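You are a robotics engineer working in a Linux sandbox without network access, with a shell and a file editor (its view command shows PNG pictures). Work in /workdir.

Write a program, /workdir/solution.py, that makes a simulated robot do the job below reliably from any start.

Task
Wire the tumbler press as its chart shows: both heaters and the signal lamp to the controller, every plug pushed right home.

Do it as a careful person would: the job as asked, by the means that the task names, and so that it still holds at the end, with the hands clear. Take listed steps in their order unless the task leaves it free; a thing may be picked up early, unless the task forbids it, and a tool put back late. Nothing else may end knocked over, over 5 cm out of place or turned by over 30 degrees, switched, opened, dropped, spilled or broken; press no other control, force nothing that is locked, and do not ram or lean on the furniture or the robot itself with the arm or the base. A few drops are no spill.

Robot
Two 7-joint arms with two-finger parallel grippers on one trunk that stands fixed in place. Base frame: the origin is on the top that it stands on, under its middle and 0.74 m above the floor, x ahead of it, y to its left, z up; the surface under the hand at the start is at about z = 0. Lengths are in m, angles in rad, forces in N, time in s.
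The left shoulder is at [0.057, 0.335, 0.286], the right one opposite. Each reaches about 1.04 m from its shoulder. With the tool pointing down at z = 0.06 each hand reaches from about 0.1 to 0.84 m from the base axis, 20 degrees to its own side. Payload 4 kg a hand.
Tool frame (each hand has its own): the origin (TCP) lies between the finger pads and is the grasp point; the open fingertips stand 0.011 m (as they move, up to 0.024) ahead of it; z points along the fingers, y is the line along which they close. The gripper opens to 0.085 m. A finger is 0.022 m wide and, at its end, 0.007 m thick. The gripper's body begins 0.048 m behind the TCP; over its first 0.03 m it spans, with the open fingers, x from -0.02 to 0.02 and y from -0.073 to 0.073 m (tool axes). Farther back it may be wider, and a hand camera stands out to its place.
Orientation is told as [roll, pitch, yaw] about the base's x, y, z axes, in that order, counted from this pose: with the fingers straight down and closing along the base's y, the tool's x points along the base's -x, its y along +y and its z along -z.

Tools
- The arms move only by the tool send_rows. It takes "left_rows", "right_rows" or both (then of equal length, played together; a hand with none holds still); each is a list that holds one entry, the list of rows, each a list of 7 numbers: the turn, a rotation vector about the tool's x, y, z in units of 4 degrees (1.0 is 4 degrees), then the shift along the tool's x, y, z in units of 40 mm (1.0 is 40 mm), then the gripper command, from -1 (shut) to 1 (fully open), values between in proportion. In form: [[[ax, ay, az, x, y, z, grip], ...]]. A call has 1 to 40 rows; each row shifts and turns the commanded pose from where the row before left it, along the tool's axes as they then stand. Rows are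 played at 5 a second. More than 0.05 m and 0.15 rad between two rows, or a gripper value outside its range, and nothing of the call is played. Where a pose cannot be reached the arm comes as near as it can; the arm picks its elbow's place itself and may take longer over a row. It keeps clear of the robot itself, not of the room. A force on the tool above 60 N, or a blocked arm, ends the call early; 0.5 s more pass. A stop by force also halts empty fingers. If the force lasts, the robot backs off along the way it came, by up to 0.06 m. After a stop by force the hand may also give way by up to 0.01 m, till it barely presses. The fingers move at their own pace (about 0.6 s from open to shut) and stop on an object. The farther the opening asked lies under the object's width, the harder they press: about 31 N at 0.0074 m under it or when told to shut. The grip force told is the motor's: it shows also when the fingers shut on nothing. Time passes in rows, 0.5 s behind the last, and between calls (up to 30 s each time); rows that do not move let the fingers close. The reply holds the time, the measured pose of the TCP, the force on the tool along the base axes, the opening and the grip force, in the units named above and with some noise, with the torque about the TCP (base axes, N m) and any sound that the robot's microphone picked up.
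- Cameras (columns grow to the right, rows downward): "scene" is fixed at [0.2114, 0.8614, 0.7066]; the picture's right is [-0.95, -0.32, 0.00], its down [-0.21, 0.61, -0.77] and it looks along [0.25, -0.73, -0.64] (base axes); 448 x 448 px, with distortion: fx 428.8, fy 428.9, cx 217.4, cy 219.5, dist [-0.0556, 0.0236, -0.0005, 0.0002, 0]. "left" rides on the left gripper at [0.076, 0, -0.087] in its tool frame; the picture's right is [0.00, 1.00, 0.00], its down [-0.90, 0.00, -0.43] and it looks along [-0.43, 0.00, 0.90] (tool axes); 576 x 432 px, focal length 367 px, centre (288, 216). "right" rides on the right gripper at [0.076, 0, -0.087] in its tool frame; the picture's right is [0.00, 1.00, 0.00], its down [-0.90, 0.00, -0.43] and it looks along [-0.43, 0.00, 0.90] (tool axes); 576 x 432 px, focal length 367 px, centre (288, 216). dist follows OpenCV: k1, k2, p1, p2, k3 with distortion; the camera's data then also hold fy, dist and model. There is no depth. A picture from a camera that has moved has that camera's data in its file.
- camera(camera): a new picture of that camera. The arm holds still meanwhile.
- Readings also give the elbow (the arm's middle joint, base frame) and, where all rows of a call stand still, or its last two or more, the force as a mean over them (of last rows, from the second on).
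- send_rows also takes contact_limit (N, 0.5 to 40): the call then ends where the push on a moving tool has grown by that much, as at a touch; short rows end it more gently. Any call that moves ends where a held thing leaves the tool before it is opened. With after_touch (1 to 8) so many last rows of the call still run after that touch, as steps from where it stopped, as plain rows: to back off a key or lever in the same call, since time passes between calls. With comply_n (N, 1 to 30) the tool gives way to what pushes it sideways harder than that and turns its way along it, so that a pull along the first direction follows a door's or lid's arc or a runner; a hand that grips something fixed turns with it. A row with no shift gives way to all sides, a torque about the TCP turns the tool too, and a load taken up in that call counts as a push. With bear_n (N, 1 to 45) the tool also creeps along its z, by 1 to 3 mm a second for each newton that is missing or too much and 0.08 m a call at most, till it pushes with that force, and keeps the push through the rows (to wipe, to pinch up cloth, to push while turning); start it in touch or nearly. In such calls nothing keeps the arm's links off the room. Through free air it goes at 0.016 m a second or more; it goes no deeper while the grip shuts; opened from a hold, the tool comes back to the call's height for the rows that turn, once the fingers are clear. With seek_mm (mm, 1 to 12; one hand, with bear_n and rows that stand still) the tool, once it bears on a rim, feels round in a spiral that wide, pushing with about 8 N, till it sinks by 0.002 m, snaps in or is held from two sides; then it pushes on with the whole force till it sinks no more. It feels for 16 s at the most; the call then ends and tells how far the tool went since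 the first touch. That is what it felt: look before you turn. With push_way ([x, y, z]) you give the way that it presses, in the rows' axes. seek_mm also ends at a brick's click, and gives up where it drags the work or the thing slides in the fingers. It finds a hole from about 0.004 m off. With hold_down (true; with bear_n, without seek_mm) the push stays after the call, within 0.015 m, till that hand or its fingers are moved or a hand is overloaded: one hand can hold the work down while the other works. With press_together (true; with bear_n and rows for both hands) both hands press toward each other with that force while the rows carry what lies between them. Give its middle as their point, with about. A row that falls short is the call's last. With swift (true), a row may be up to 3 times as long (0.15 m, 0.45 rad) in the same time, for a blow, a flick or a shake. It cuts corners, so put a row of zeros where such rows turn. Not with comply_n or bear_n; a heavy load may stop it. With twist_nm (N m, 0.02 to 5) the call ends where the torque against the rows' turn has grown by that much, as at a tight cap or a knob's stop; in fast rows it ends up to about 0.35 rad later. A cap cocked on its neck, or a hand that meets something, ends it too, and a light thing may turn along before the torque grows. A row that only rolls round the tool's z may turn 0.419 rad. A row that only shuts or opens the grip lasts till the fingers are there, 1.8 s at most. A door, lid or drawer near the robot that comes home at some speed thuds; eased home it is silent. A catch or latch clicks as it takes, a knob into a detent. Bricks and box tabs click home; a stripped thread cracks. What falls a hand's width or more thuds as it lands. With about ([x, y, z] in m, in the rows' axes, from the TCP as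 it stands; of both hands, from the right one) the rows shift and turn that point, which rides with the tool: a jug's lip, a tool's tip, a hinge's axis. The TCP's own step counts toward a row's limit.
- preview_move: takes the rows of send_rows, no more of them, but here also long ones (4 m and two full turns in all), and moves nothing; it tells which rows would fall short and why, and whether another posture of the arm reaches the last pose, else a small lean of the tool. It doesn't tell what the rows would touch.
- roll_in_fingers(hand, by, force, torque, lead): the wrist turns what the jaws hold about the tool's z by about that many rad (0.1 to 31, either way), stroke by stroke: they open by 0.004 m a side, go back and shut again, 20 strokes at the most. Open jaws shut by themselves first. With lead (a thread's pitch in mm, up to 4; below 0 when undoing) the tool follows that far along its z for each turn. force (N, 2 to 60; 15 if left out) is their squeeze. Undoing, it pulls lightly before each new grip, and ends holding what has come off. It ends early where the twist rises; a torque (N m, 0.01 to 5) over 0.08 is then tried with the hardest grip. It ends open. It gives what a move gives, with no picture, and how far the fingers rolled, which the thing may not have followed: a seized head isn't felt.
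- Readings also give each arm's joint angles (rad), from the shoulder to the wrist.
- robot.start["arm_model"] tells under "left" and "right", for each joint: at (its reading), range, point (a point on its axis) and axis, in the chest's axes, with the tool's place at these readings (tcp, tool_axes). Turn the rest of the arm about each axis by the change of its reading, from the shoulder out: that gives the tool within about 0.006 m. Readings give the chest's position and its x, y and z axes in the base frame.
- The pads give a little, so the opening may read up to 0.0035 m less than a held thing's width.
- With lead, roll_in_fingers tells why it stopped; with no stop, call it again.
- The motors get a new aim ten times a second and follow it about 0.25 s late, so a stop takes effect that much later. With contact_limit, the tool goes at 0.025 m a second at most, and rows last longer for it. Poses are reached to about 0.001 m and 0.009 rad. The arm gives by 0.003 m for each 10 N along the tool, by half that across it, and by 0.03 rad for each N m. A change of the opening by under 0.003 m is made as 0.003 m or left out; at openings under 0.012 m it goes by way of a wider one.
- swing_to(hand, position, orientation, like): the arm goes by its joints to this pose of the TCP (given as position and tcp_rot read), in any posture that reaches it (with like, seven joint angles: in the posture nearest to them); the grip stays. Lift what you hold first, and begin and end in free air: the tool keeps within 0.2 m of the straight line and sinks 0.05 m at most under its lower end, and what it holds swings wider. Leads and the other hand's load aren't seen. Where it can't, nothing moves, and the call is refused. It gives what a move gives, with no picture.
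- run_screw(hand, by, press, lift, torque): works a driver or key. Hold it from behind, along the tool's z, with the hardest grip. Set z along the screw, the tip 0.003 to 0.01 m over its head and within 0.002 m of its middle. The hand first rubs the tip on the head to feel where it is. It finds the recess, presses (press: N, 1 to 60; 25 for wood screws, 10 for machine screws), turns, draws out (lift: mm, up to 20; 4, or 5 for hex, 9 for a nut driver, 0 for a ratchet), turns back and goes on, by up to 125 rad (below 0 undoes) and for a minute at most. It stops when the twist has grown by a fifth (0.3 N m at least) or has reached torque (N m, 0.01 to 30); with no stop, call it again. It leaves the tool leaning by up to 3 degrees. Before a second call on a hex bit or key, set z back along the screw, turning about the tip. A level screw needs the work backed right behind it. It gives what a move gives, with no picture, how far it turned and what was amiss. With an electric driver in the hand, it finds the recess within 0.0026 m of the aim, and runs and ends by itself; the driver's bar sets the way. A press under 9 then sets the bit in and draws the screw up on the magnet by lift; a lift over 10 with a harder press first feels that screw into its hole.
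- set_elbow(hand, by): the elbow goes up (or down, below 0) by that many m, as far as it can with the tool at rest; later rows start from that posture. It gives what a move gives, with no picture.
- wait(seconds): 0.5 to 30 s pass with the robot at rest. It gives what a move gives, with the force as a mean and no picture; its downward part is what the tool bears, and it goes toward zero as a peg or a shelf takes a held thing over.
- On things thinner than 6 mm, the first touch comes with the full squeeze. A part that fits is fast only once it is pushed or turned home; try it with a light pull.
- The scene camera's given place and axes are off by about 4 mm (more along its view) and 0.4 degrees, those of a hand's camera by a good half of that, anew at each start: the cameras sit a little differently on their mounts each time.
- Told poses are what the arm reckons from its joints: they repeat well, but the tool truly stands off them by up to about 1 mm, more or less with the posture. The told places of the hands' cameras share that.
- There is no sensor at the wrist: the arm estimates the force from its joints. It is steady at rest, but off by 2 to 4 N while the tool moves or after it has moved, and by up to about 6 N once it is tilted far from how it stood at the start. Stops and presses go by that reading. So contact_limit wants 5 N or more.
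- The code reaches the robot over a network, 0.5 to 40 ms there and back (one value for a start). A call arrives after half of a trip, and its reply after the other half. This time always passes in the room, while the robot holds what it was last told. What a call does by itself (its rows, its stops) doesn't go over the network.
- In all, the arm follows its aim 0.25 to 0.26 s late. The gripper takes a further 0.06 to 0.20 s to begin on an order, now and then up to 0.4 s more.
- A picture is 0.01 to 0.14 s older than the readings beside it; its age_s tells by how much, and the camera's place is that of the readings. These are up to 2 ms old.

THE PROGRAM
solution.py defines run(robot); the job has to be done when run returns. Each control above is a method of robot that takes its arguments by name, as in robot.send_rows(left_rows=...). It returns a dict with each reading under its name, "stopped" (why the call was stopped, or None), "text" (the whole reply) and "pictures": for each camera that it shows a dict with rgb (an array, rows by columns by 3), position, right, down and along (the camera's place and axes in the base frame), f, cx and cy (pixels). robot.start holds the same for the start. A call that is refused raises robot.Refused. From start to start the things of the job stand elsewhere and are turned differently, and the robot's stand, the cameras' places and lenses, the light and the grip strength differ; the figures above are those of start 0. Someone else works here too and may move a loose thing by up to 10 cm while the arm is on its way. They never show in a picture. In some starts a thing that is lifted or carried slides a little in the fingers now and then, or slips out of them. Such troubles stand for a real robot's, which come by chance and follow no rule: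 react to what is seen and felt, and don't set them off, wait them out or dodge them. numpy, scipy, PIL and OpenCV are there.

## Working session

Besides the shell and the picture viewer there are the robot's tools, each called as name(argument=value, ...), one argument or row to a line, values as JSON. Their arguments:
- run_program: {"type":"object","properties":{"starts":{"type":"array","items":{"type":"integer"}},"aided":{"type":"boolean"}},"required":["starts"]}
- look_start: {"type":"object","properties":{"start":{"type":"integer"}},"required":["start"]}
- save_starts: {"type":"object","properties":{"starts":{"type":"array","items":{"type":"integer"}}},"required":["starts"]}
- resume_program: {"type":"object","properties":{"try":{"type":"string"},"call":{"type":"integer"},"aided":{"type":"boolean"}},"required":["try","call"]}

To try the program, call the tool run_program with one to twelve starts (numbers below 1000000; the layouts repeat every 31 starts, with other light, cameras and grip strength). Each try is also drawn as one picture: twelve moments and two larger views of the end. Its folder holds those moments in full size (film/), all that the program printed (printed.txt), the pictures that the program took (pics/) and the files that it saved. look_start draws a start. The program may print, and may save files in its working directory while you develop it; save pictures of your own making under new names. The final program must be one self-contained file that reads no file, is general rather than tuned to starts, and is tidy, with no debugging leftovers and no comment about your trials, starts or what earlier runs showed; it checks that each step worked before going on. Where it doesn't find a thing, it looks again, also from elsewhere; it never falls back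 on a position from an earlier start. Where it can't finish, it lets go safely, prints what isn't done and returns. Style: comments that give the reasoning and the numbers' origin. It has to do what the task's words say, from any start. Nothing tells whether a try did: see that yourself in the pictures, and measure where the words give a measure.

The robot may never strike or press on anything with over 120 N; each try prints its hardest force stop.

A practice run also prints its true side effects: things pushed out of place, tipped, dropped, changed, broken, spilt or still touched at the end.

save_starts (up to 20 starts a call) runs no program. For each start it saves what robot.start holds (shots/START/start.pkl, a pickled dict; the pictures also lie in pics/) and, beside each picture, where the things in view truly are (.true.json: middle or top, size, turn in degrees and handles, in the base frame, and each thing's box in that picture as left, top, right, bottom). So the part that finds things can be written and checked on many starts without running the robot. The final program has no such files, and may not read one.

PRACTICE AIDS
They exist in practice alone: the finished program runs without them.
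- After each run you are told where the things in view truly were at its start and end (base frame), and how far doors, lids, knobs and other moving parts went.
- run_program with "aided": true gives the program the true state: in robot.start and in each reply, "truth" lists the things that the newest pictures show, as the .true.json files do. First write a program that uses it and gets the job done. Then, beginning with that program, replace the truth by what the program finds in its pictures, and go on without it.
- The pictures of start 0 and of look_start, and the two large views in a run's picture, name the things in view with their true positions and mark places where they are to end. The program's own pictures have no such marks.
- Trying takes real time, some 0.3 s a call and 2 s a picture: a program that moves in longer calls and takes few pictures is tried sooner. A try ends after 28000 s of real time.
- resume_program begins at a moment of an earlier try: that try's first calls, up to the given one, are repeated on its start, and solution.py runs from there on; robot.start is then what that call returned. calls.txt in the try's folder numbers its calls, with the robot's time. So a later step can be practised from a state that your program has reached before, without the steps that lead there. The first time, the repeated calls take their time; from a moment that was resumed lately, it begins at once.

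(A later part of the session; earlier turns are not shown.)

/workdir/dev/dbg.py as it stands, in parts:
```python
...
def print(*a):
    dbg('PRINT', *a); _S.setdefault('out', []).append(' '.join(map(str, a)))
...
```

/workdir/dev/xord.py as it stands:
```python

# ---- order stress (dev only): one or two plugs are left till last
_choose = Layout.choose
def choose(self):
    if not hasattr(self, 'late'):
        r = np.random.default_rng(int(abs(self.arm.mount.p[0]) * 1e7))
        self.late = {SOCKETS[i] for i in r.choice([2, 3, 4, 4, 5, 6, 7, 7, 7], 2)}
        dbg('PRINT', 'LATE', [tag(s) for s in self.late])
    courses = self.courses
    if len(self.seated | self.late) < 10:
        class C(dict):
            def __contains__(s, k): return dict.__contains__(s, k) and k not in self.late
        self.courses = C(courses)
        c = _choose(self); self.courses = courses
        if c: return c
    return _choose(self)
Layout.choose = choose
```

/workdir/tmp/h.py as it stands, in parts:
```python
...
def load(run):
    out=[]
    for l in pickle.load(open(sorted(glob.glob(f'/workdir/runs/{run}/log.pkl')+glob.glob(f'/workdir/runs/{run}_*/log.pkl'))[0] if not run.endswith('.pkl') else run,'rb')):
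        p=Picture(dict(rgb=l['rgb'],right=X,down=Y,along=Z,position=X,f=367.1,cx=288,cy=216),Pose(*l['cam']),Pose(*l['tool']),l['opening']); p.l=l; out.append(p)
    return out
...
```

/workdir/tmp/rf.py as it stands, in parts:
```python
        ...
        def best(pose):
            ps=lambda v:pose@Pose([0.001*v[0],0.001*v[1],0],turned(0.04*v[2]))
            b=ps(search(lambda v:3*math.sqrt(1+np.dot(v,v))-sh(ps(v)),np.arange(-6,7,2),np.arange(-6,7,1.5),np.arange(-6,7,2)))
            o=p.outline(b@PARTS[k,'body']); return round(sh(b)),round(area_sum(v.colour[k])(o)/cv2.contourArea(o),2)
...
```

run_program(
  starts=[131,132,133,134,135,136,137,138,139,140,142,148],
  aided=true,
)

```text
start 131: the program ran to its end; ended at 978 s after 551 calls; force stops 0; side effects: none; picture: runs/038_start131/film.png
truly, at the start (base frame, m): heater lead middle [0.578, -0.033, 0.004]; heater plug middle [0.715, -0.161, 0.008], turned -133.0 degrees; heater plug middle [0.442, 0.095, 0.008], turned 47.0 degrees; probe lead middle [0.668, -0.161, 0.003]; probe plug middle [0.808, -0.288, 0.006], turned -132.0 degrees; probe plug middle [0.528, -0.034, 0.006], turned 48.0 degrees; lamp lead middle [0.578, 0.027, 0.003]; lamp plug middle [0.713, -0.101, 0.006], turned -134.0 degrees; lamp plug middle [0.443, 0.156, 0.006], turned 46.0 degrees; heater lead middle [0.331, 0.184, 0.004]; heater plug middle [0.412, 0.016, 0.008], turned -154.0 degrees; heater plug middle [0.249, 0.352, 0.008], turned 26.0 degrees; probe lead middle [0.447, 0.189, 0.003]; probe plug middle [0.588, 0.062, 0.007], turned -132.0 degrees; probe plug middle [0.307, 0.315, 0.007], turned 48.0 degrees
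truly, at the end (base frame, m): heater lead middle [0.596, -0.106, 0.026]; heater plug middle [0.605, -0.239, 0.045], turned 135.0 degrees; heater plug middle [0.48, -0.114, 0.045], turned 137.0 degrees; probe lead middle [0.564, -0.07, 0.024]; probe plug middle [0.565, -0.203, 0.045], turned 136.0 degrees; probe plug middle [0.445, -0.083, 0.045], turned 134.0 degrees; lamp lead middle [0.397, 0.089, 0.023]; lamp plug middle [0.413, -0.047, 0.045], turned 135.0 degrees; lamp plug middle [0.275, 0.091, 0.045], turned 135.0 degrees; heater lead middle [0.341, 0.124, 0.029]; heater plug middle [0.379, -0.013, 0.045], turned 135.0 degrees; heater plug middle [0.195, 0.17, 0.045], turned 133.0 degrees; probe lead middle [0.303, 0.163, 0.033]; probe plug middle [0.343, 0.019, 0.045], turned 135.0 degrees; probe plug middle [0.155, 0.207, 0.045], turned 134.0 degrees
All ten plugs are home. | calls 551 t 978.3 cpu 83

start 132: the program ran to its end; ended at 922 s after 520 calls; force stops 0; side effects: none; picture: runs/038_start132/film.png
truly, at the start (base frame, m): heater lead middle [0.627, -0.222, 0.004]; heater plug middle [0.758, -0.355, 0.008], turned -136.0 degrees; heater plug middle [0.497, -0.088, 0.008], turned 44.0 degrees; probe lead middle [0.7, -0.187, 0.003]; probe plug middle [0.84, -0.315, 0.006], turned -133.0 degrees; probe plug middle [0.562, -0.058, 0.006], turned 47.0 degrees; lamp lead middle [0.618, -0.019, 0.003]; lamp plug middle [0.745, -0.156, 0.006], turned -137.0 degrees; lamp plug middle [0.498, 0.125, 0.006], turned 37.0 degrees; heater lead middle [0.331, 0.11, 0.004]; heater plug middle [0.457, -0.028, 0.008], turned -138.0 degrees; heater plug middle [0.205, 0.248, 0.008], turned 42.0 degrees; probe lead middle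 [0.403, 0.18, 0.003]; probe plug middle [0.528, 0.039, 0.007], turned -135.0 degrees; probe plug middle [0.278, 0.322, 0.007], turned 42.0 degrees
truly, at the end (base frame, m): heater lead middle [0.633, -0.141, 0.028]; heater plug middle [0.64, -0.275, 0.045], turned 136.0 degrees; heater plug middle [0.516, -0.15, 0.045], turned 136.0 degrees; probe lead middle [0.599, -0.105, 0.024]; probe plug middle [0.6, -0.238, 0.045], turned 136.0 degrees; probe plug middle [0.48, -0.118, 0.045], turned 135.0 degrees; lamp lead middle [0.433, 0.054, 0.024]; lamp plug middle [0.448, -0.082, 0.045], turned 135.0 degrees; lamp plug middle [0.31, 0.055, 0.045], turned 135.0 degrees; heater lead middle [0.375, 0.09, 0.029]; heater plug middle [0.414, -0.048, 0.045], turned 136.0 degrees; heater plug middle [0.23, 0.135, 0.045], turned 135.0 degrees; probe lead middle [0.338, 0.124, 0.031]; probe plug middle [0.378, -0.016, 0.045], turned 136.0 degrees; probe plug middle [0.19, 0.172, 0.045], turned 135.0 degrees
All ten plugs are home. | calls 520 t 921.9 cpu 78

start 133: the program ran to its end; ended at 966 s after 536 calls; force stops 0; side effects: none; picture: runs/038_start133/film.png
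truly, at the start (base frame, m): heater lead middle [0.554, -0.224, 0.004]; heater plug middle [0.666, -0.373, 0.008], turned -143.0 degrees; heater plug middle [0.441, -0.075, 0.008], turned 37.0 degrees; probe lead middle [0.591, -0.117, 0.003]; probe plug middle [0.707, -0.265, 0.006], turned -142.0 degrees; probe plug middle [0.475, 0.033, 0.006], turned 38.0 degrees; lamp lead middle [0.516, 0.022, 0.003]; lamp plug middle [0.651, -0.107, 0.006], turned -134.0 degrees; lamp plug middle [0.381, 0.15, 0.006], turned 46.0 degrees; heater lead middle [0.257, 0.13, 0.005]; heater plug middle [0.376, -0.013, 0.008], turned -139.0 degrees; heater plug middle [0.135, 0.272, 0.008], turned 40.0 degrees; probe lead middle [0.298, 0.079, 0.003]; probe plug middle [0.458, -0.021, 0.007], turned -122.0 degrees; probe plug middle [0.138, 0.18, 0.007], turned 58.0 degrees
truly, at the end (base frame, m): heater lead middle [0.597, -0.177, 0.026]; heater plug middle [0.605, -0.31, 0.045], turned 135.0 degrees; heater plug middle [0.48, -0.186, 0.045], turned 135.0 degrees; probe lead middle [0.563, -0.14, 0.026]; probe plug middle [0.565, -0.274, 0.045], turned 135.0 degrees; probe plug middle [0.445, -0.153, 0.045], turned 135.0 degrees; lamp lead middle [0.399, 0.019, 0.025]; lamp plug middle [0.413, -0.118, 0.045], turned 136.0 degrees; lamp plug middle [0.275, 0.02, 0.045], turned 134.0 degrees; heater lead middle [0.34, 0.055, 0.032]; heater plug middle [0.378, -0.084, 0.045], turned 135.0 degrees; heater plug middle [0.195, 0.1, 0.045], turned 135.0 degrees; probe lead middle [0.302, 0.087, 0.027]; probe plug middle [0.343, -0.052, 0.045], turned 135.0 degrees; probe plug middle [0.155, 0.136, 0.045], turned 134.0 degrees
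All ten plugs are home. | calls 536 t 965.6 cpu 84

start 134: the program ran to its end; ended at 909 s after 506 calls; force stops 0; side effects: none; picture: runs/038_start134/film.png
truly, at the start (base frame, m): heater lead middle [0.556, -0.171, 0.004]; heater plug middle [0.661, -0.325, 0.008], turned -146.0 degrees; heater plug middle [0.451, -0.017, 0.008], turned 34.0 degrees; probe lead middle [0.663, -0.106, 0.003]; probe plug middle [0.786, -0.249, 0.006], turned -139.0 degrees; probe plug middle [0.54, 0.038, 0.006], turned 41.0 degrees; lamp lead middle [0.483, 0.071, 0.003]; lamp plug middle [0.618, -0.057, 0.006], turned -134.0 degrees; lamp plug middle [0.348, 0.2, 0.006], turned 46.0 degrees; heater lead middle [0.302, 0.03, 0.004]; heater plug middle [0.443, -0.093, 0.008], turned -131.0 degrees; heater plug middle [0.161, 0.152, 0.008], turned 49.0 degrees; probe lead middle [0.324, 0.17, 0.003]; probe plug middle [0.463, 0.043, 0.007], turned -132.0 degrees; probe plug middle [0.185, 0.298, 0.007], turned 48.0 degrees
truly, at the end (base frame, m): heater lead middle [0.598, -0.177, 0.027]; heater plug middle [0.605, -0.31, 0.045], turned 136.0 degrees; heater plug middle [0.481, -0.186, 0.045], turned 134.0 degrees; probe lead middle [0.564, -0.141, 0.025]; probe plug middle [0.565, -0.274, 0.045], turned 134.0 degrees; probe plug middle [0.445, -0.153, 0.045], turned 135.0 degrees; lamp lead middle [0.397, 0.019, 0.024]; lamp plug middle [0.413, -0.118, 0.045], turned 135.0 degrees; lamp plug middle [0.275, 0.02, 0.045], turned 135.0 degrees; heater lead middle [0.339, 0.054, 0.028]; heater plug middle [0.379, -0.084, 0.045], turned 134.0 degrees; heater plug middle [0.195, 0.1, 0.045], turned 135.0 degrees; probe lead middle [0.304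, 0.088, 0.031]; probe plug middle [0.343, -0.051, 0.045], turned 135.0 degrees; probe plug middle [0.155, 0.136, 0.045], turned 134.0 degrees
All ten plugs are home. | calls 506 t 908.7 cpu 81

start 135: the program ran to its end; ended at 1247 s after 680 calls; force stops 0; side effects: none; picture: runs/038_start135/film.png
truly, at the start (base frame, m): heater lead middle [0.277, -0.11, 0.004]; heater plug middle [0.121, -0.212, 0.008], turned 123.0 degrees; heater plug middle [0.433, -0.008, 0.008], turned -57.0 degrees; probe lead middle [0.145, -0.165, 0.003]; probe plug middle [0.001, -0.289, 0.006], turned 127.0 degrees; probe plug middle [0.283, -0.035, 0.006], turned -48.0 degrees; lamp lead middle [0.496, -0.049, 0.003]; lamp plug middle [0.349, -0.164, 0.006], turned 128.0 degrees; lamp plug middle [0.643, 0.066, 0.006], turned -52.0 degrees; heater lead middle [0.591, 0.083, 0.004]; heater plug middle [0.451, -0.038, 0.008], turned 127.0 degrees; heater plug middle [0.723, 0.215, 0.008], turned -44.0 degrees; probe lead middle [0.614, 0.208, 0.003]; probe plug middle [0.501, 0.056, 0.007], turned 144.0 degrees; probe plug middle [0.726, 0.36, 0.007], turned -36.0 degrees
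truly, at the end (base frame, m): heater lead middle [0.247, -0.174, 0.025]; heater plug middle [0.114, -0.181, 0.045], turned 45.0 degrees; heater plug middle [0.238, -0.057, 0.045], turned 43.0 degrees; probe lead middle [0.281, -0.142, 0.023]; probe plug middle [0.151, -0.141, 0.045], turned 44.0 degrees; probe plug middle [0.271, -0.02, 0.045], turned 46.0 degrees; lamp lead middle [0.443, 0.026, 0.025]; lamp plug middle [0.306, 0.011, 0.045], turned 44.0 degrees; lamp plug middle [0.444, 0.149, 0.045], turned 45.0 degrees; heater lead middle [0.48, 0.084, 0.031]; heater plug middle [0.341, 0.046, 0.045], turned 47.0 degrees; heater plug middle [0.524, 0.229, 0.045], turned 44.0 degrees; probe lead middle [0.512, 0.122, 0.029]; probe plug middle [0.373, 0.081, 0.045], turned 46.0 degrees; probe plug middle [0.561, 0.269, 0.045], turned 45.0 degrees
All ten plugs are home. | calls 680 t 1246.6 cpu 139

start 136: the program ran to its end; ended at 1154 s after 617 calls; force stops 0; side effects: none; picture: runs/038_start136/film.png
truly, at the start (base frame, m): heater lead middle [0.217, -0.108, 0.004]; heater plug middle [0.074, -0.229, 0.008], turned 130.0 degrees; heater plug middle [0.359, 0.012, 0.008], turned -50.0 degrees; probe lead middle [0.322, -0.154, 0.004]; probe plug middle [0.209, -0.305, 0.006], turned 142.0 degrees; probe plug middle [0.438, -0.004, 0.006], turned -43.0 degrees; lamp lead middle [0.444, -0.055, 0.003]; lamp plug middle [0.311, -0.181, 0.006], turned 141.0 degrees; lamp plug middle [0.584, 0.066, 0.006], turned -48.0 degrees; heater lead middle [0.543, 0.198, 0.004]; heater plug middle [0.423, 0.055, 0.008], turned 141.0 degrees; heater plug middle [0.677, 0.323, 0.008], turned -55.0 degrees; probe lead middle [0.644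, 0.331, 0.003]; probe plug middle [0.511, 0.196, 0.007], turned 134.0 degrees; probe plug middle [0.774, 0.467, 0.007], turned -44.0 degrees
truly, at the end (base frame, m): heater lead middle [0.318, -0.102, 0.026]; heater plug middle [0.185, -0.11, 0.045], turned 45.0 degrees; heater plug middle [0.309, 0.014, 0.045], turned 45.0 degrees; probe lead middle [0.359, -0.053, 0.028]; probe plug middle [0.221, -0.07, 0.045], turned 45.0 degrees; probe plug middle [0.341, 0.05, 0.045], turned 44.0 degrees; lamp lead middle [0.51, 0.093, 0.022]; lamp plug middle [0.377, 0.082, 0.045], turned 45.0 degrees; lamp plug middle [0.515, 0.22, 0.045], turned 45.0 degrees; heater lead middle [0.548, 0.156, 0.027]; heater plug middle [0.411, 0.116, 0.045], turned 45.0 degrees; heater plug middle [0.595, 0.3, 0.045], turned 44.0 degrees; probe lead middle [0.585, 0.192, 0.029]; probe plug middle [0.443, 0.152, 0.045], turned 45.0 degrees; probe plug middle [0.631, 0.34, 0.045], turned 44.0 degrees
All ten plugs are home. | calls 617 t 1154.2 cpu 106

start 137: the program ran to its end; ended at 1146 s after 610 calls; force stops 0; side effects: none; picture: runs/038_start137/film.png
truly, at the start (base frame, m): heater lead middle [0.512, -0.175, 0.004]; heater plug middle [0.661, -0.287, 0.008], turned -126.0 degrees; heater plug middle [0.368, -0.054, 0.008], turned 47.0 degrees; probe lead middle [0.629, -0.284, 0.003]; probe plug middle [0.758, -0.422, 0.006], turned -137.0 degrees; probe plug middle [0.501, -0.145, 0.006], turned 43.0 degrees; lamp lead middle [0.48, 0.02, 0.003]; lamp plug middle [0.639, -0.077, 0.006], turned -121.0 degrees; lamp plug middle [0.321, 0.117, 0.006], turned 59.0 degrees; heater lead middle [0.275, 0.089, 0.004]; heater plug middle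 [0.418, -0.031, 0.008], turned -130.0 degrees; heater plug middle [0.132, 0.209, 0.008], turned 50.0 degrees; probe lead middle [0.418, 0.123, 0.003]; probe plug middle [0.57, 0.011, 0.007], turned -126.0 degrees; probe plug middle [0.265, 0.235, 0.007], turned 54.0 degrees
truly, at the end (base frame, m): heater lead middle [0.598, -0.176, 0.028]; heater plug middle [0.605, -0.31, 0.045], turned 135.0 degrees; heater plug middle [0.481, -0.186, 0.045], turned 134.0 degrees; probe lead middle [0.567, -0.184, 0.028]; probe plug middle [0.565, -0.274, 0.045], turned 134.0 degrees; probe plug middle [0.445, -0.153, 0.045], turned -44.0 degrees; lamp lead middle [0.398, 0.019, 0.025]; lamp plug middle [0.413, -0.118, 0.045], turned 135.0 degrees; lamp plug middle [0.275, 0.02, 0.045], turned 135.0 degrees; heater lead middle [0.34, 0.054, 0.03]; heater plug middle [0.378, -0.084, 0.045], turned 135.0 degrees; heater plug middle [0.195, 0.1, 0.045], turned 135.0 degrees; probe lead middle [0.303, 0.089, 0.033]; probe plug middle [0.343, -0.052, 0.045], turned 135.0 degrees; probe plug middle [0.155, 0.136, 0.045], turned 134.0 degrees
All ten plugs are home. | calls 610 t 1146.2 cpu 105

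start 138: the program ran to its end; ended at 1040 s after 567 calls; force stops 0; side effects: none; picture: runs/038_start138/film.png
truly, at the start (base frame, m): heater lead middle [0.291, -0.188, 0.004]; heater plug middle [0.226, -0.36, 0.008], turned 167.0 degrees; heater plug middle [0.395, -0.032, 0.008], turned -40.0 degrees; probe lead middle [0.22, -0.23, 0.003]; probe plug middle [0.112, -0.385, 0.006], turned 149.0 degrees; probe plug middle [0.327, -0.075, 0.006], turned -38.0 degrees; lamp lead middle [0.464, -0.152, 0.003]; lamp plug middle [0.348, -0.298, 0.006], turned 141.0 degrees; lamp plug middle [0.58, -0.006, 0.006], turned -39.0 degrees; heater lead middle [0.586, 0.059, 0.004]; heater plug middle [0.434, -0.05, 0.008], turned 126.0 degrees; heater plug middle [0.737, 0.167, 0.008], turned -54.0 degrees; probe lead middle [0.664, 0.225, 0.003]; probe plug middle [0.568, 0.063, 0.007], turned 149.0 degrees; probe plug middle [0.76, 0.388, 0.007], turned -31.0 degrees
truly, at the end (base frame, m): heater lead middle [0.319, -0.172, 0.026]; heater plug middle [0.185, -0.181, 0.045], turned 45.0 degrees; heater plug middle [0.31, -0.056, 0.045], turned 46.0 degrees; probe lead middle [0.355, -0.139, 0.026]; probe plug middle [0.222, -0.141, 0.045], turned 46.0 degrees; probe plug middle [0.342, -0.021, 0.045], turned 45.0 degrees; lamp lead middle [0.514, 0.026, 0.024]; lamp plug middle [0.377, 0.011, 0.045], turned 45.0 degrees; lamp plug middle [0.515, 0.149, 0.045], turned 45.0 degrees; heater lead middle [0.551, 0.085, 0.03]; heater plug middle [0.411, 0.046, 0.045], turned 45.0 degrees; heater plug middle [0.595, 0.23, 0.045], turned 45.0 degrees; probe lead middle [0.582, 0.127, 0.021]; probe plug middle [0.443, 0.081, 0.045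], turned 44.0 degrees; probe plug middle [0.631, 0.269, 0.045], turned 45.0 degrees
All ten plugs are home. | calls 567 t 1039.9 cpu 93

start 139: the program ran to its end; ended at 1062 s after 561 calls; force stops 0; side effects: tp lead a on the floor; tp lead b on the floor; picture: runs/038_start139/film.png
truly, at the start (base frame, m): heater lead middle [0.622, -0.164, 0.004]; heater plug middle [0.771, -0.274, 0.008], turned -123.0 degrees; heater plug middle [0.489, -0.031, 0.008], turned 39.0 degrees; probe lead middle [0.662, -0.132, 0.003]; probe plug middle [0.816, -0.242, 0.006], turned -125.0 degrees; probe plug middle [0.519, -0.007, 0.006], turned 44.0 degrees; lamp lead middle [0.425, -0.035, 0.003]; lamp plug middle [0.575, -0.147, 0.006], turned -126.0 degrees; lamp plug middle [0.276, 0.076, 0.006], turned 54.0 degrees; heater lead middle [0.247, 0.133, 0.004]; heater plug middle [0.393, 0.018, 0.008], turned -128.0 degrees; heater plug middle [0.1, 0.249, 0.008], turned 52.0 degrees; probe lead middle [0.293, 0.186, 0.003]; probe plug middle [0.446, 0.076, 0.007], turned -126.0 degrees; probe plug middle [0.139, 0.297, 0.007], turned 54.0 degrees
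truly, at the end (base frame, m): heater lead middle [0.598, -0.177, 0.027]; heater plug middle [0.605, -0.31, 0.045], turned 134.0 degrees; heater plug middle [0.48, -0.186, 0.045], turned 135.0 degrees; probe lead middle [0.528, -0.134, 0.034]; probe plug middle [0.565, -0.274, 0.045], turned 135.0 degrees; probe plug middle [0.445, -0.154, 0.045], turned 135.0 degrees; lamp lead middle [0.493, 0.324, -0.736]; lamp plug middle [0.448, 0.479, -0.734], turned -145.0 degrees; lamp plug middle [0.615, 0.198, -0.734], turned 59.0 degrees; heater lead middle [0.34, 0.054, 0.031]; heater plug middle [0.378, -0.084, 0.045], turned 135.0 degrees; heater plug middle [0.195, 0.1, 0.045], turned 135.0 degrees; probe lead middle [0.304, 0.089, 0.033]; probe plug middle [0.343, -0.052, 0.045], turned 135.0 degrees; probe plug middle [0.155, 0.136, 0.045], turned 134.0 degrees
Not done: controller LAMP, lamp SIGNAL | calls 561 t 1061.5 cpu 110

start 140: the program ran to its end; ended at 1132 s after 603 calls; force stops 0; side effects: none; picture: runs/038_start140/film.png
truly, at the start (base frame, m): heater lead middle [0.646, -0.146, 0.004]; heater plug middle [0.769, -0.286, 0.008], turned -139.0 degrees; heater plug middle [0.522, -0.006, 0.008], turned 41.0 degrees; probe lead middle [0.75, -0.155, 0.003]; probe plug middle [0.902, -0.267, 0.006], turned -127.0 degrees; probe plug middle [0.599, -0.041, 0.006], turned 53.0 degrees; lamp lead middle [0.538, 0.073, 0.003]; lamp plug middle [0.673, -0.056, 0.006], turned -134.0 degrees; lamp plug middle [0.403, 0.202, 0.006], turned 46.0 degrees; heater lead middle [0.298, 0.155, 0.004]; heater plug middle [0.421, 0.014, 0.008], turned -139.0 degrees; heater plug middle [0.176, 0.296, 0.008], turned 41.0 degrees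; probe lead middle [0.396, 0.186, 0.003]; probe plug middle [0.532, 0.054, 0.007], turned -134.0 degrees; probe plug middle [0.26, 0.317, 0.007], turned 46.0 degrees
truly, at the end (base frame, m): heater lead middle [0.669, -0.176, 0.028]; heater plug middle [0.675, -0.31, 0.045], turned 135.0 degrees; heater plug middle [0.551, -0.186, 0.045], turned 134.0 degrees; probe lead middle [0.629, -0.139, 0.023]; probe plug middle [0.636, -0.274, 0.045], turned 135.0 degrees; probe plug middle [0.516, -0.154, 0.045], turned 134.0 degrees; lamp lead middle [0.413, -0.009, 0.052]; lamp plug middle [0.483, -0.118, 0.045], turned 135.0 degrees; lamp plug middle [0.345, 0.021, 0.045], turned 137.0 degrees; heater lead middle [0.413, 0.054, 0.03]; heater plug middle [0.449, -0.084, 0.045], turned 136.0 degrees; heater plug middle [0.266, 0.099, 0.045], turned 132.0 degrees; probe lead middle [0.374, 0.092, 0.032]; probe plug middle [0.414, -0.052, 0.045], turned 134.0 degrees; probe plug middle [0.226, 0.136, 0.045], turned 134.0 degrees
All ten plugs are home. | calls 603 t 1132.4 cpu 99

start 142: the program ran to its end; ended at 926 s after 513 calls; force stops 0; side effects: none; picture: runs/038_start142/film.png
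truly, at the start (base frame, m): heater lead middle [0.251, -0.088, 0.004]; heater plug middle [0.087, -0.178, 0.008], turned 119.0 degrees; heater plug middle [0.415, 0.001, 0.008], turned -61.0 degrees; probe lead middle [0.334, -0.176, 0.003]; probe plug middle [0.22, -0.326, 0.006], turned 143.0 degrees; probe plug middle [0.449, -0.026, 0.006], turned -37.0 degrees; lamp lead middle [0.574, 0.026, 0.003]; lamp plug middle [0.459, -0.121, 0.006], turned 142.0 degrees; lamp plug middle [0.689, 0.173, 0.006], turned -38.0 degrees; heater lead middle [0.639, 0.182, 0.006]; heater plug middle [0.522, 0.036, 0.008], turned 141.0 degrees; heater plug middle [0.755, 0.329, 0.008], turned -36.0 degrees; probe lead middle [0.687, 0.28, 0.003]; probe plug middle [0.579, 0.131, 0.006], turned 138.0 degrees; probe plug middle [0.787, 0.437, 0.007], turned -34.0 degrees
truly, at the end (base frame, m): heater lead middle [0.319, -0.104, 0.028]; heater plug middle [0.185, -0.11, 0.045], turned 46.0 degrees; heater plug middle [0.309, 0.015, 0.045], turned 45.0 degrees; probe lead middle [0.353, -0.068, 0.023]; probe plug middle [0.221, -0.07, 0.045], turned 45.0 degrees; probe plug middle [0.341, 0.05, 0.045], turned 44.0 degrees; lamp lead middle [0.515, 0.097, 0.027]; lamp plug middle [0.377, 0.082, 0.045], turned 45.0 degrees; lamp plug middle [0.515, 0.22, 0.045], turned 45.0 degrees; heater lead middle [0.55, 0.155, 0.032]; heater plug middle [0.411, 0.116, 0.045], turned 45.0 degrees; heater plug middle [0.595, 0.3, 0.045], turned 45.0 degrees; probe lead middle [0.582, 0.193, 0.028]; probe plug middle [0.443, 0.152, 0.045], turned 45.0 degrees; probe plug middle [0.631, 0.34, 0.045], turned 44.0 degrees
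All ten plugs are home. | calls 513 t 925.8 cpu 78

start 148: the program ran to its end; ended at 1493 s after 776 calls; force stops 0; side effects: none; picture: runs/038_start148/film.png
truly, at the start (base frame, m): heater lead middle [0.59, -0.212, 0.004]; heater plug middle [0.71, -0.356, 0.008], turned -141.0 degrees; heater plug middle [0.474, -0.065, 0.008], turned 34.0 degrees; probe lead middle [0.581, -0.274, 0.003]; probe plug middle [0.715, -0.407, 0.006], turned -135.0 degrees; probe plug middle [0.449, -0.139, 0.006], turned 45.0 degrees; lamp lead middle [0.486, -0.048, 0.003]; lamp plug middle [0.614, -0.183, 0.006], turned -138.0 degrees; lamp plug middle [0.352, 0.079, 0.007], turned 53.0 degrees; heater lead middle [0.201, 0.115, 0.004]; heater plug middle [0.332, -0.017, 0.008], turned -135.0 degrees; heater plug middle [0.069, 0.248, 0.008], turned 45.0 degrees; probe lead middle [0.301, 0.172, 0.003]; probe plug middle [0.403, 0.016, 0.006], turned -149.0 degrees; probe plug middle [0.194, 0.326, 0.006], turned 35.0 degrees
truly, at the end (base frame, m): heater lead middle [0.599, -0.177, 0.03]; heater plug middle [0.605, -0.31, 0.045], turned 136.0 degrees; heater plug middle [0.48, -0.186, 0.045], turned 135.0 degrees; probe lead middle [0.562, -0.144, 0.023]; probe plug middle [0.565, -0.274, 0.045], turned 135.0 degrees; probe plug middle [0.445, -0.153, 0.045], turned 136.0 degrees; lamp lead middle [0.399, 0.018, 0.023]; lamp plug middle [0.413, -0.118, 0.045], turned 135.0 degrees; lamp plug middle [0.275, 0.02, 0.045], turned 134.0 degrees; heater lead middle [0.334, 0.06, 0.028]; heater plug middle [0.378, -0.084, 0.045], turned 135.0 degrees; heater plug middle [0.195, 0.1, 0.045], turned 135.0 degrees; probe lead middle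 [0.3, 0.091, 0.028]; probe plug middle [0.343, -0.051, 0.045], turned 136.0 degrees; probe plug middle [0.155, 0.136, 0.045], turned 135.0 degrees
All ten plugs are home. | calls 776 t 1493.3 cpu 130
```

```bash
cd /workdir; dev/s 038 1000 | cut -c1-260 | sed -E 's/ [0-9]+:[a-zA-Z]{2}[+-]rear0//g' | grep -v "All ten" | head -120; cat tmp/v.py
```

```text
038_start131 calls 551 t 978 
    
    !27 LATE ['lp-', 'pB-']
    27:hA+cable5.1 50:lp+S 84:hB-S1.0 113:hA+S 144:pA+S1.0 177:hA-S 
    ?180 >> set_elbow ['right hand out of reach, approached as far as the arm can: row 1']
    211:pA-S 244:hB+cable4.4 266:hB+S1.0 301:pB+S 337:pB-S 371:lp-S 
038_start132 calls 520 t 922 
    
    !27 LATE ['lp-']
    27:hB-S1.0 58:pB-S 91:lp+S 123:hA+E5.0 146:hA+S 178:pA+S1.0 211:hB+S1.0 247:pA-S 
    ?250 >> set_elbow ['right hand out of reach, approached as far as the arm can: row 1']
    278:hA-S 313:pB+S1.0 346:lp-S 
038_start133 calls 536 t 966 
    
    !27 LATE ['lp-', 'lp+']
    27:hA+S1.0 58:pA+S1.0 91:hB-S 122:pB-cable4.5 145:pB-S 177:hB+S 206:pB+S 266:pA-S1.0 301:hA-S 336:lp+S 369:lp-S 
038_start134 calls 506 t 909 
    
    !27 LATE ['lp-', 'hB-']
    27:hA+S 60:pB-S 89:pA+S 120:lp+S 149:hA-S 182:pA-S 
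    ?185 >> set_elbow ['right hand out of reach, approached as far as the arm can: row 1']
    217:hB+E5.0 241:hB+S1.0 271:pB+S1.0 305:hB-S1.0 338:lp-S 
038_start135 calls 680 t 1247 
    
    ?27 MISSING ['heater A PROBE']
    !31 LATE ['lp+']
    31:hA+cable4.9 
    ?53 MISSING ['heater A PROBE']
    57:pB-S 
    ?86 MISSING ['heater A PROBE']
    90:hB-S 
    ?127 MISSING ['heater A PROBE']
    131:lp-S 
    ?162 MISSING ['heater A PROBE']
    166:pA+E5.0 
    ?172 >> send_rows ['stopped in row 3 (left hand): the held thing left the tool; the commanded pose is now the measured one']
    !172 controller PROBE A: the fingers closed to 0.0 mm
    ?184 MISSING ['heater A PROBE']
    188:hA+S 
    ?221 MISSING ['heater A PROBE']
    225:pA+cable6.2 
    ?249 MISSING ['heater A PROBE']
    253:hB+S 
    ?286 MISSING ['heater A PROBE']
    290:pB+S 
    ?319 MISSING ['heater A PROBE']
    323:pA+cable7.2 
    ?346 MISSING ['heater A PROBE']
    350:pA+S 383:pA-cable4.8 405:pA-S1.0 446:hA-cable4.5 469:hA-S0.4 502:lp+S 
038_start136 calls 617 t 1154 
    
    !27 LATE ['lp-']
    27:hB-S2.0 56:hA+cable4.8 
    ?79 MISSING ['heater A HEAT']
    83:hA+S 116:pB-S1.7 150:hB+tips4.0 170:hB+S1.0 203:pB+S 
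    ?213 >> set_elbow ['left hand out of reach, approached as far as the arm can: row 1']
    237:hA-S 271:pA+cable10.7 295:pA-cable7.9 317:lp+S13.0 350:pA+S 383:pA-S13.0 419:lp-cable5.3 445:lp-S 
038_start137 calls 610 t 1146 
    
    !27 LATE ['lp+', 'lp-']
    27:hA+E5.0 47:pB-S 78:hB-S1.0 
    !81 controller HEAT B: a cable lies across the plug
    93:hA+S 122:pA+cable4.8 144:pA-S0.4 178:hB-S3.5 211:hA-S 246:pA+cable7.1 268:hB+S1.0 298:pB+S 331:pA+cable9.7 354:pA+S 385:lp-S 422:lp+cable4.4 444:lp+S
038_start138 calls 567 t 1040 
    
    !27 LATE ['lp-', 'hB-']
    27:hA+S1.0 58:lp+S 89:pA+cable4.9 113:pB-cable4.7 135:hB+S1.0 
    ?168 MISSING ['heater B PROBE']
    172:pA+cable7.2 
    ?194 MISSING ['heater B PROBE']
    198:pA+S 232:pB+S1.0 268:pB-S1.0 306:pA-S 337:hA-S 372:hB-S1.0 405:lp-S 
038_start139 calls 561 t 1062 
    
    !27 LATE ['lp+']
    27:hB-S 58:pA+S 87:hA+cable4.6 113:hB+S 146:pB-S 181:lp-E5.0 201:hA+tips3.0 222:hA+S 256:pA-S 290:pB+S 324:hA-S 
    ?327 >> set_elbow ['right hand out of reach, approached as far as the arm can: row 1']
    362:lp-tips15.0 
    !365 controller LAMP: a cable lies across the plug
    377:lp-tips17.5 
    !384 controller LAMP: carrying ended early: stopped in row 9 (right hand): the force on the tool changed by as much as was asked; the commanded pose now lies on the row's line, as far along as the tool got
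    399:lp-cable5.6 
    ?410 >> send_rows ['heard: thud, thud']
    ?421 MISSING ['controller LAMP', 'lamp SIGNAL']
    ?425 MISSING ['controller LAMP', 'lamp SIGNAL']
    ?435 MISSING ['controller LAMP', 'lamp SIGNAL']
    
    ?547 MISSING ['controller LAMP', 'lamp SIGNAL']
    ?551 MISSING ['controller LAMP', 'lamp SIGNAL']
    ?561 MISSING ['controller
038_start140 calls 603 t 1132 
    
    !27 LATE ['lp-', 'pB-']
    27:pA+S 61:hA+S1.0 94:hB-S 131:lp+tips3.0 151:hB+tips3.0 171:hB+S 205:pB+S 266:hA-S2.0 
    ?276 >> set_elbow ['right hand out of reach, approached as far as the arm can: row 1']
    300:pA-S0.4 
    ?303 >> set_elbow ['right hand out of reach, approached as far as the arm can: row 1']
    ?311 >> set_elbow ['right hand out of reach, approached as far as the arm can: row 1']
    334:lp+S 363:pB-tips4.0 383:pB-cable5.1 406:lp-S 439:pB-S 
038_start142 calls 513 t 926 
    
    !27 LATE ['hA+', 'lp+']
    27:hB-S 57:lp-S 90:pA+S 125:hA-S 158:pA-S 198:pB-E5.0 218:pB-S 248:hB+S 280:pB+S 313:hA+S 346:lp+S 
038_start148 calls 776 t 1493 
    
    !27 LATE ['pA+', 'hB-']
    27:hA+tips3.0 47:lp+tips4.0 67:pB-tips4.0 87:lp+S1.0 116:lp-cable4.7 140:pA-S 174:hA+E6.0 195:lp-S 299:hA+cable5.1 322:hA+S 355:hB+S0.1 383:hA-S 419:pB+S1.0 452:pB-S1.0 485:pA+cable5.1 507:pA+S 538:hB-cable6.2 563:hB-
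from h import *
# usage: v.py run cols scale call call ...
P=load(sys.argv[1]); ims=[]
for c in map(int,sys.argv[4:]):
    p=min(P,key=lambda p:abs(p.l['call']-c)); im=p.rgb[...,::-1].copy(); cv2.putText(im,f"{p.l['call']} {p.l['name'][1]}",(3,18),0,0.7,(0,160,0),2); ims.append(im)
mont(ims,'/workdir/tmp/m.png',int(sys.argv[2]),float(sys.argv[3]))
```

```bash
cd /workdir && dev/d 038_start139 220 | grep -E "^\[(3[5-9][0-9]|40[0-9]|41[0-2]) " | grep -v -E "feel|push"; cd tmp; python3 v.py 038_start139 3 0.9 358 360 365 373 380 395 397 402 413
```

```text
[362 t703] plugs lp-(124,-60,-59|0.67) lp+(154,169,49|1.03) 
[362 t703] options lp-T15/16.9 lp-E20/21.4
[362 t703] ===== lp- tips 15.0
[365 t713] refind 0.67 64
[365 t713] PRINT controller LAMP: a cable lies across the plug
[377 t742] plugs lp-(125,-60,-60|0.68) lp+(154,169,49|1.03) 
[377 t742] options lp-T18/19.4 lp-E20/21.4
[377 t742] ===== lp- tips 17.5
[380 t752] refind 0.64 78
[380 t752] hover [0.1277 -0.0593 0.006] -42 0.68 ('lamp', ([0.1256, -0.0594, 0.006]), -56, 90) angles [-0.7293 0.1 0.]
[382 t756] down [-0.3202 0.3811 -0.0808] [-0.1414 -0. 1.1]
[383 t757] width 0.0181 27.6
[383 t757] landing [0.126 0.0008 0.006] -88
[384 t762] PRINT controller LAMP: carrying ended early: stopped in row 9 (right hand): the force on the tool changed by as much as was asked; the commanded pose now lies on the row's line, as far along as the tool got
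[385 t763] landing [0.118 0.0003 0.006] -82
[399 t799] plugs lp-(128,-25,-63|0.83) lp+(159,180,15|1.01) 
[399 t799] options lp-C6/7.0 lp-E32/32.9 lp-T32/33.4
[399 t799] ===== lp- cable 5.6
[404 t810] down [0.2413 0.1572 3.9] [-0. 0.5657 1.4]
[405 t812] pinch [0.0672 0.0091 0.0235] [0.1375 0.0999 0.] 0.0033
[410 t824] >> send_rows ['heard: thud, thud']
```

View /workdir/tmp/m.png

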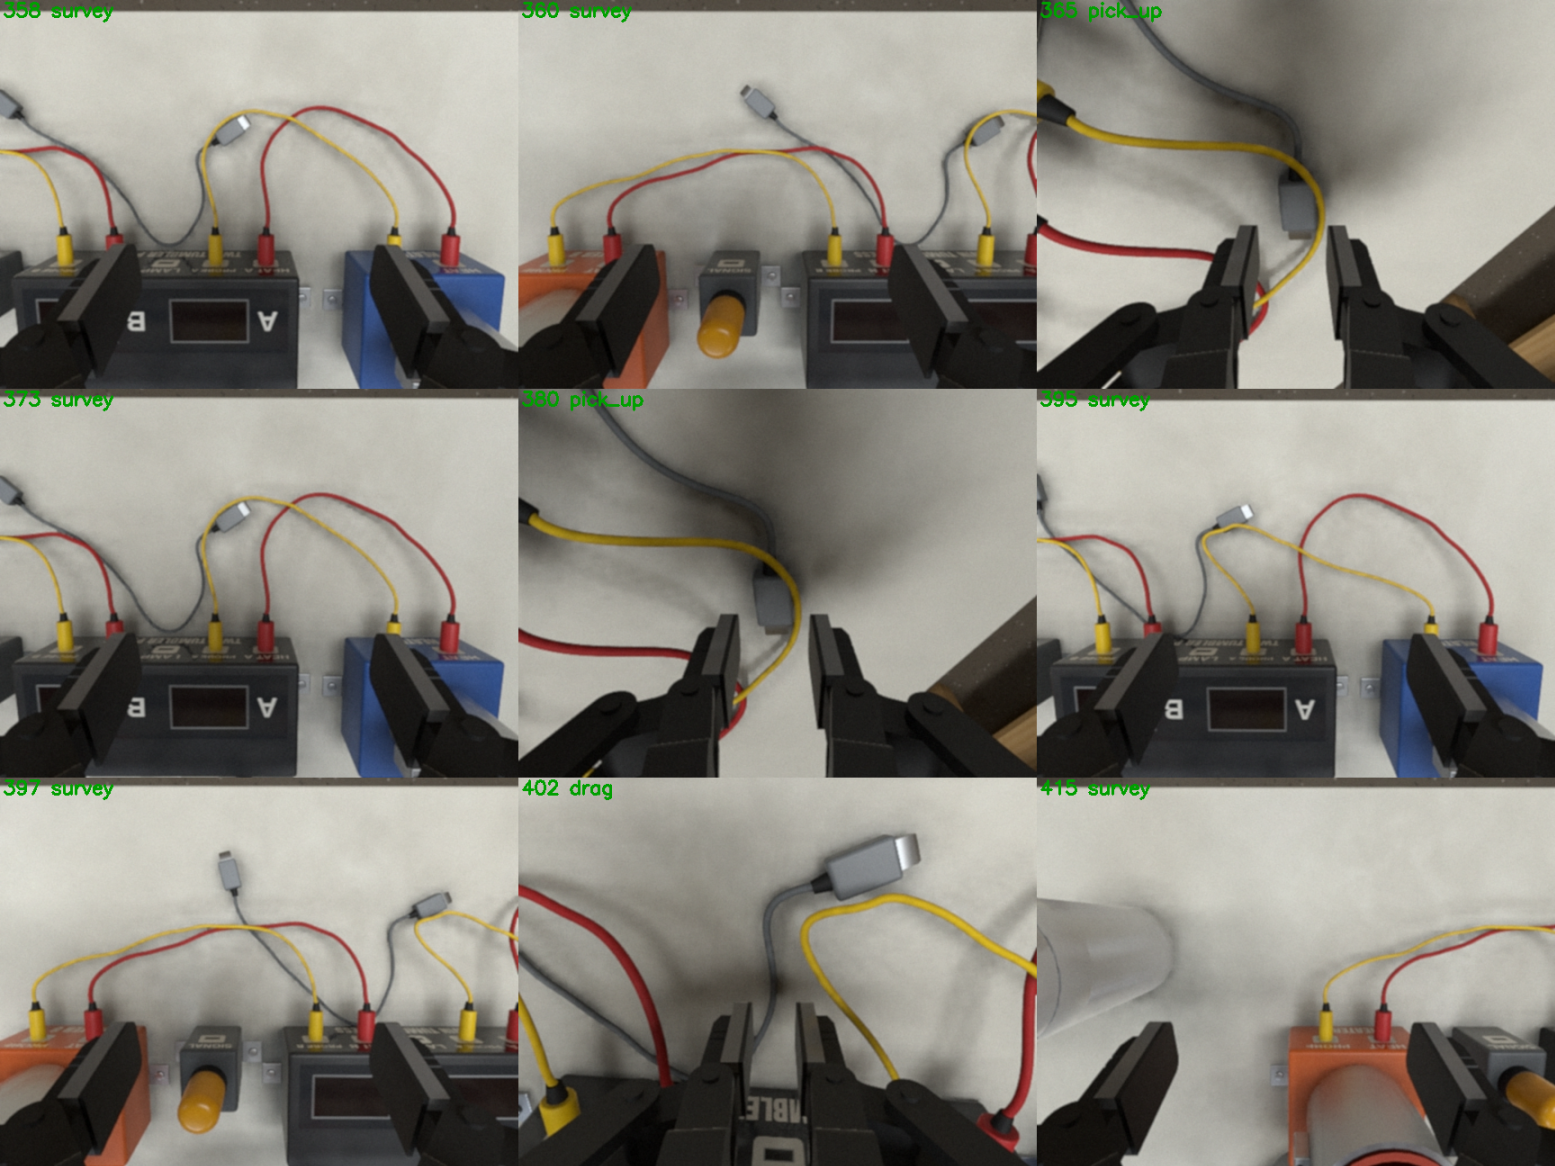

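```bash
cd /workdir && cat > tmp/edge.py <<'E'
import glob,pickle,sys,re,numpy as np
for d in sorted(sum([glob.glob('/workdir/runs/'+p+'*') for p in sys.argv[1:]],[])):
    L=pickle.load(open(d+'/log.pkl','rb')); best=(0,); first=0
    for l in L:
        if l['name'][1]!='survey': continue
        for t in l['truth']:
            if l['call']<32: first=max(first,t[1][0])
            elif t[1][0]>best[0]: best=(round(float(t[1][0]),3),round(float(t[1][2]),3),t[0],l['call'])
    if best[0]>0.2 and best[0]>first+0.005: print(d[14:],round(first,3),best)
E
python3 tmp/edge.py 025 026 027 030 037 038; grep -h landing runs/0{26,27,30,38}*/dbg.txt | sed 's/[][]/ /g' | awk '$4>0.155{print $4,$5,$7}' | tr '\n' ';'; echo; grep -h " pinch " runs/0{26,27,30,38}*/dbg.txt | sed 's/[][]/ /g' | awk '{printf "%.0f+%.0f ", $4*1000,$7*1000}'
```

```text
025_start25 0.176 (0.202, 0.006, 'lamp', 98)
025_start27 0.198 (0.203, 0.006, 'lamp', 131)
025_start28 0.195 (0.203, 0.008, 'heat', 174)
026_start32 0.176 (0.201, 0.007, 'lamp', 215)
027_start43 0.171 (0.219, 0.006, 'lamp', 359)
038_start139 0.211 (0.46, -0.734, 'lamp', 561)
0.198 -0.0057 -82;0.158 0.0974 -81;0.158 -0.0047 -89;0.158 0.2734 63;0.158 -0.0482 68;0.158 -0.0544 -97;0.182 -0.0515 92;0.166 0.1741 143;0.174 0.3071 79;0.182 0.259 98;0.182 0.1911 105;0.158 -0.0524 75;0.166 0.0984 -89;0.158 0.098 -81;0.158 -0.0036 -90;0.174 0.0286 73;0.198 0.286 91;
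201+-146 65+37 161+-0 114+-0 50+65 102+-24 66+40 134+-41 82+-41 118+-12 51+65 69+70 99+-29 141+-0 143+-40 141+47 149+-16 117+16 174+0 52+105 54+114 138+24 102+0 117+12 99+38 108+-0 174+31 36+110 92+-0 94+12 50+73 147+71 190+-0 51+57 120+-0 46+76 136+40 164+38 124+22 170+35 76+18 88+47 154+65 84+38 122+0 200+-146 161+37 64+37 35+113 133+28 115+-0 70+22 85+-24 66+40 135+-22 91+-24 64+70 127+0 138+-0 170+-48 104+-35 108+-0 31+105 113+-40 79+0 95+12 50+73 138+-194 -50+228 95+88 54+57 107+-0 108+-12 144+32 44+76 99+-48 105+-12 125+41 67+138 161+31 138+34 136+81 54+105 139+0 
```

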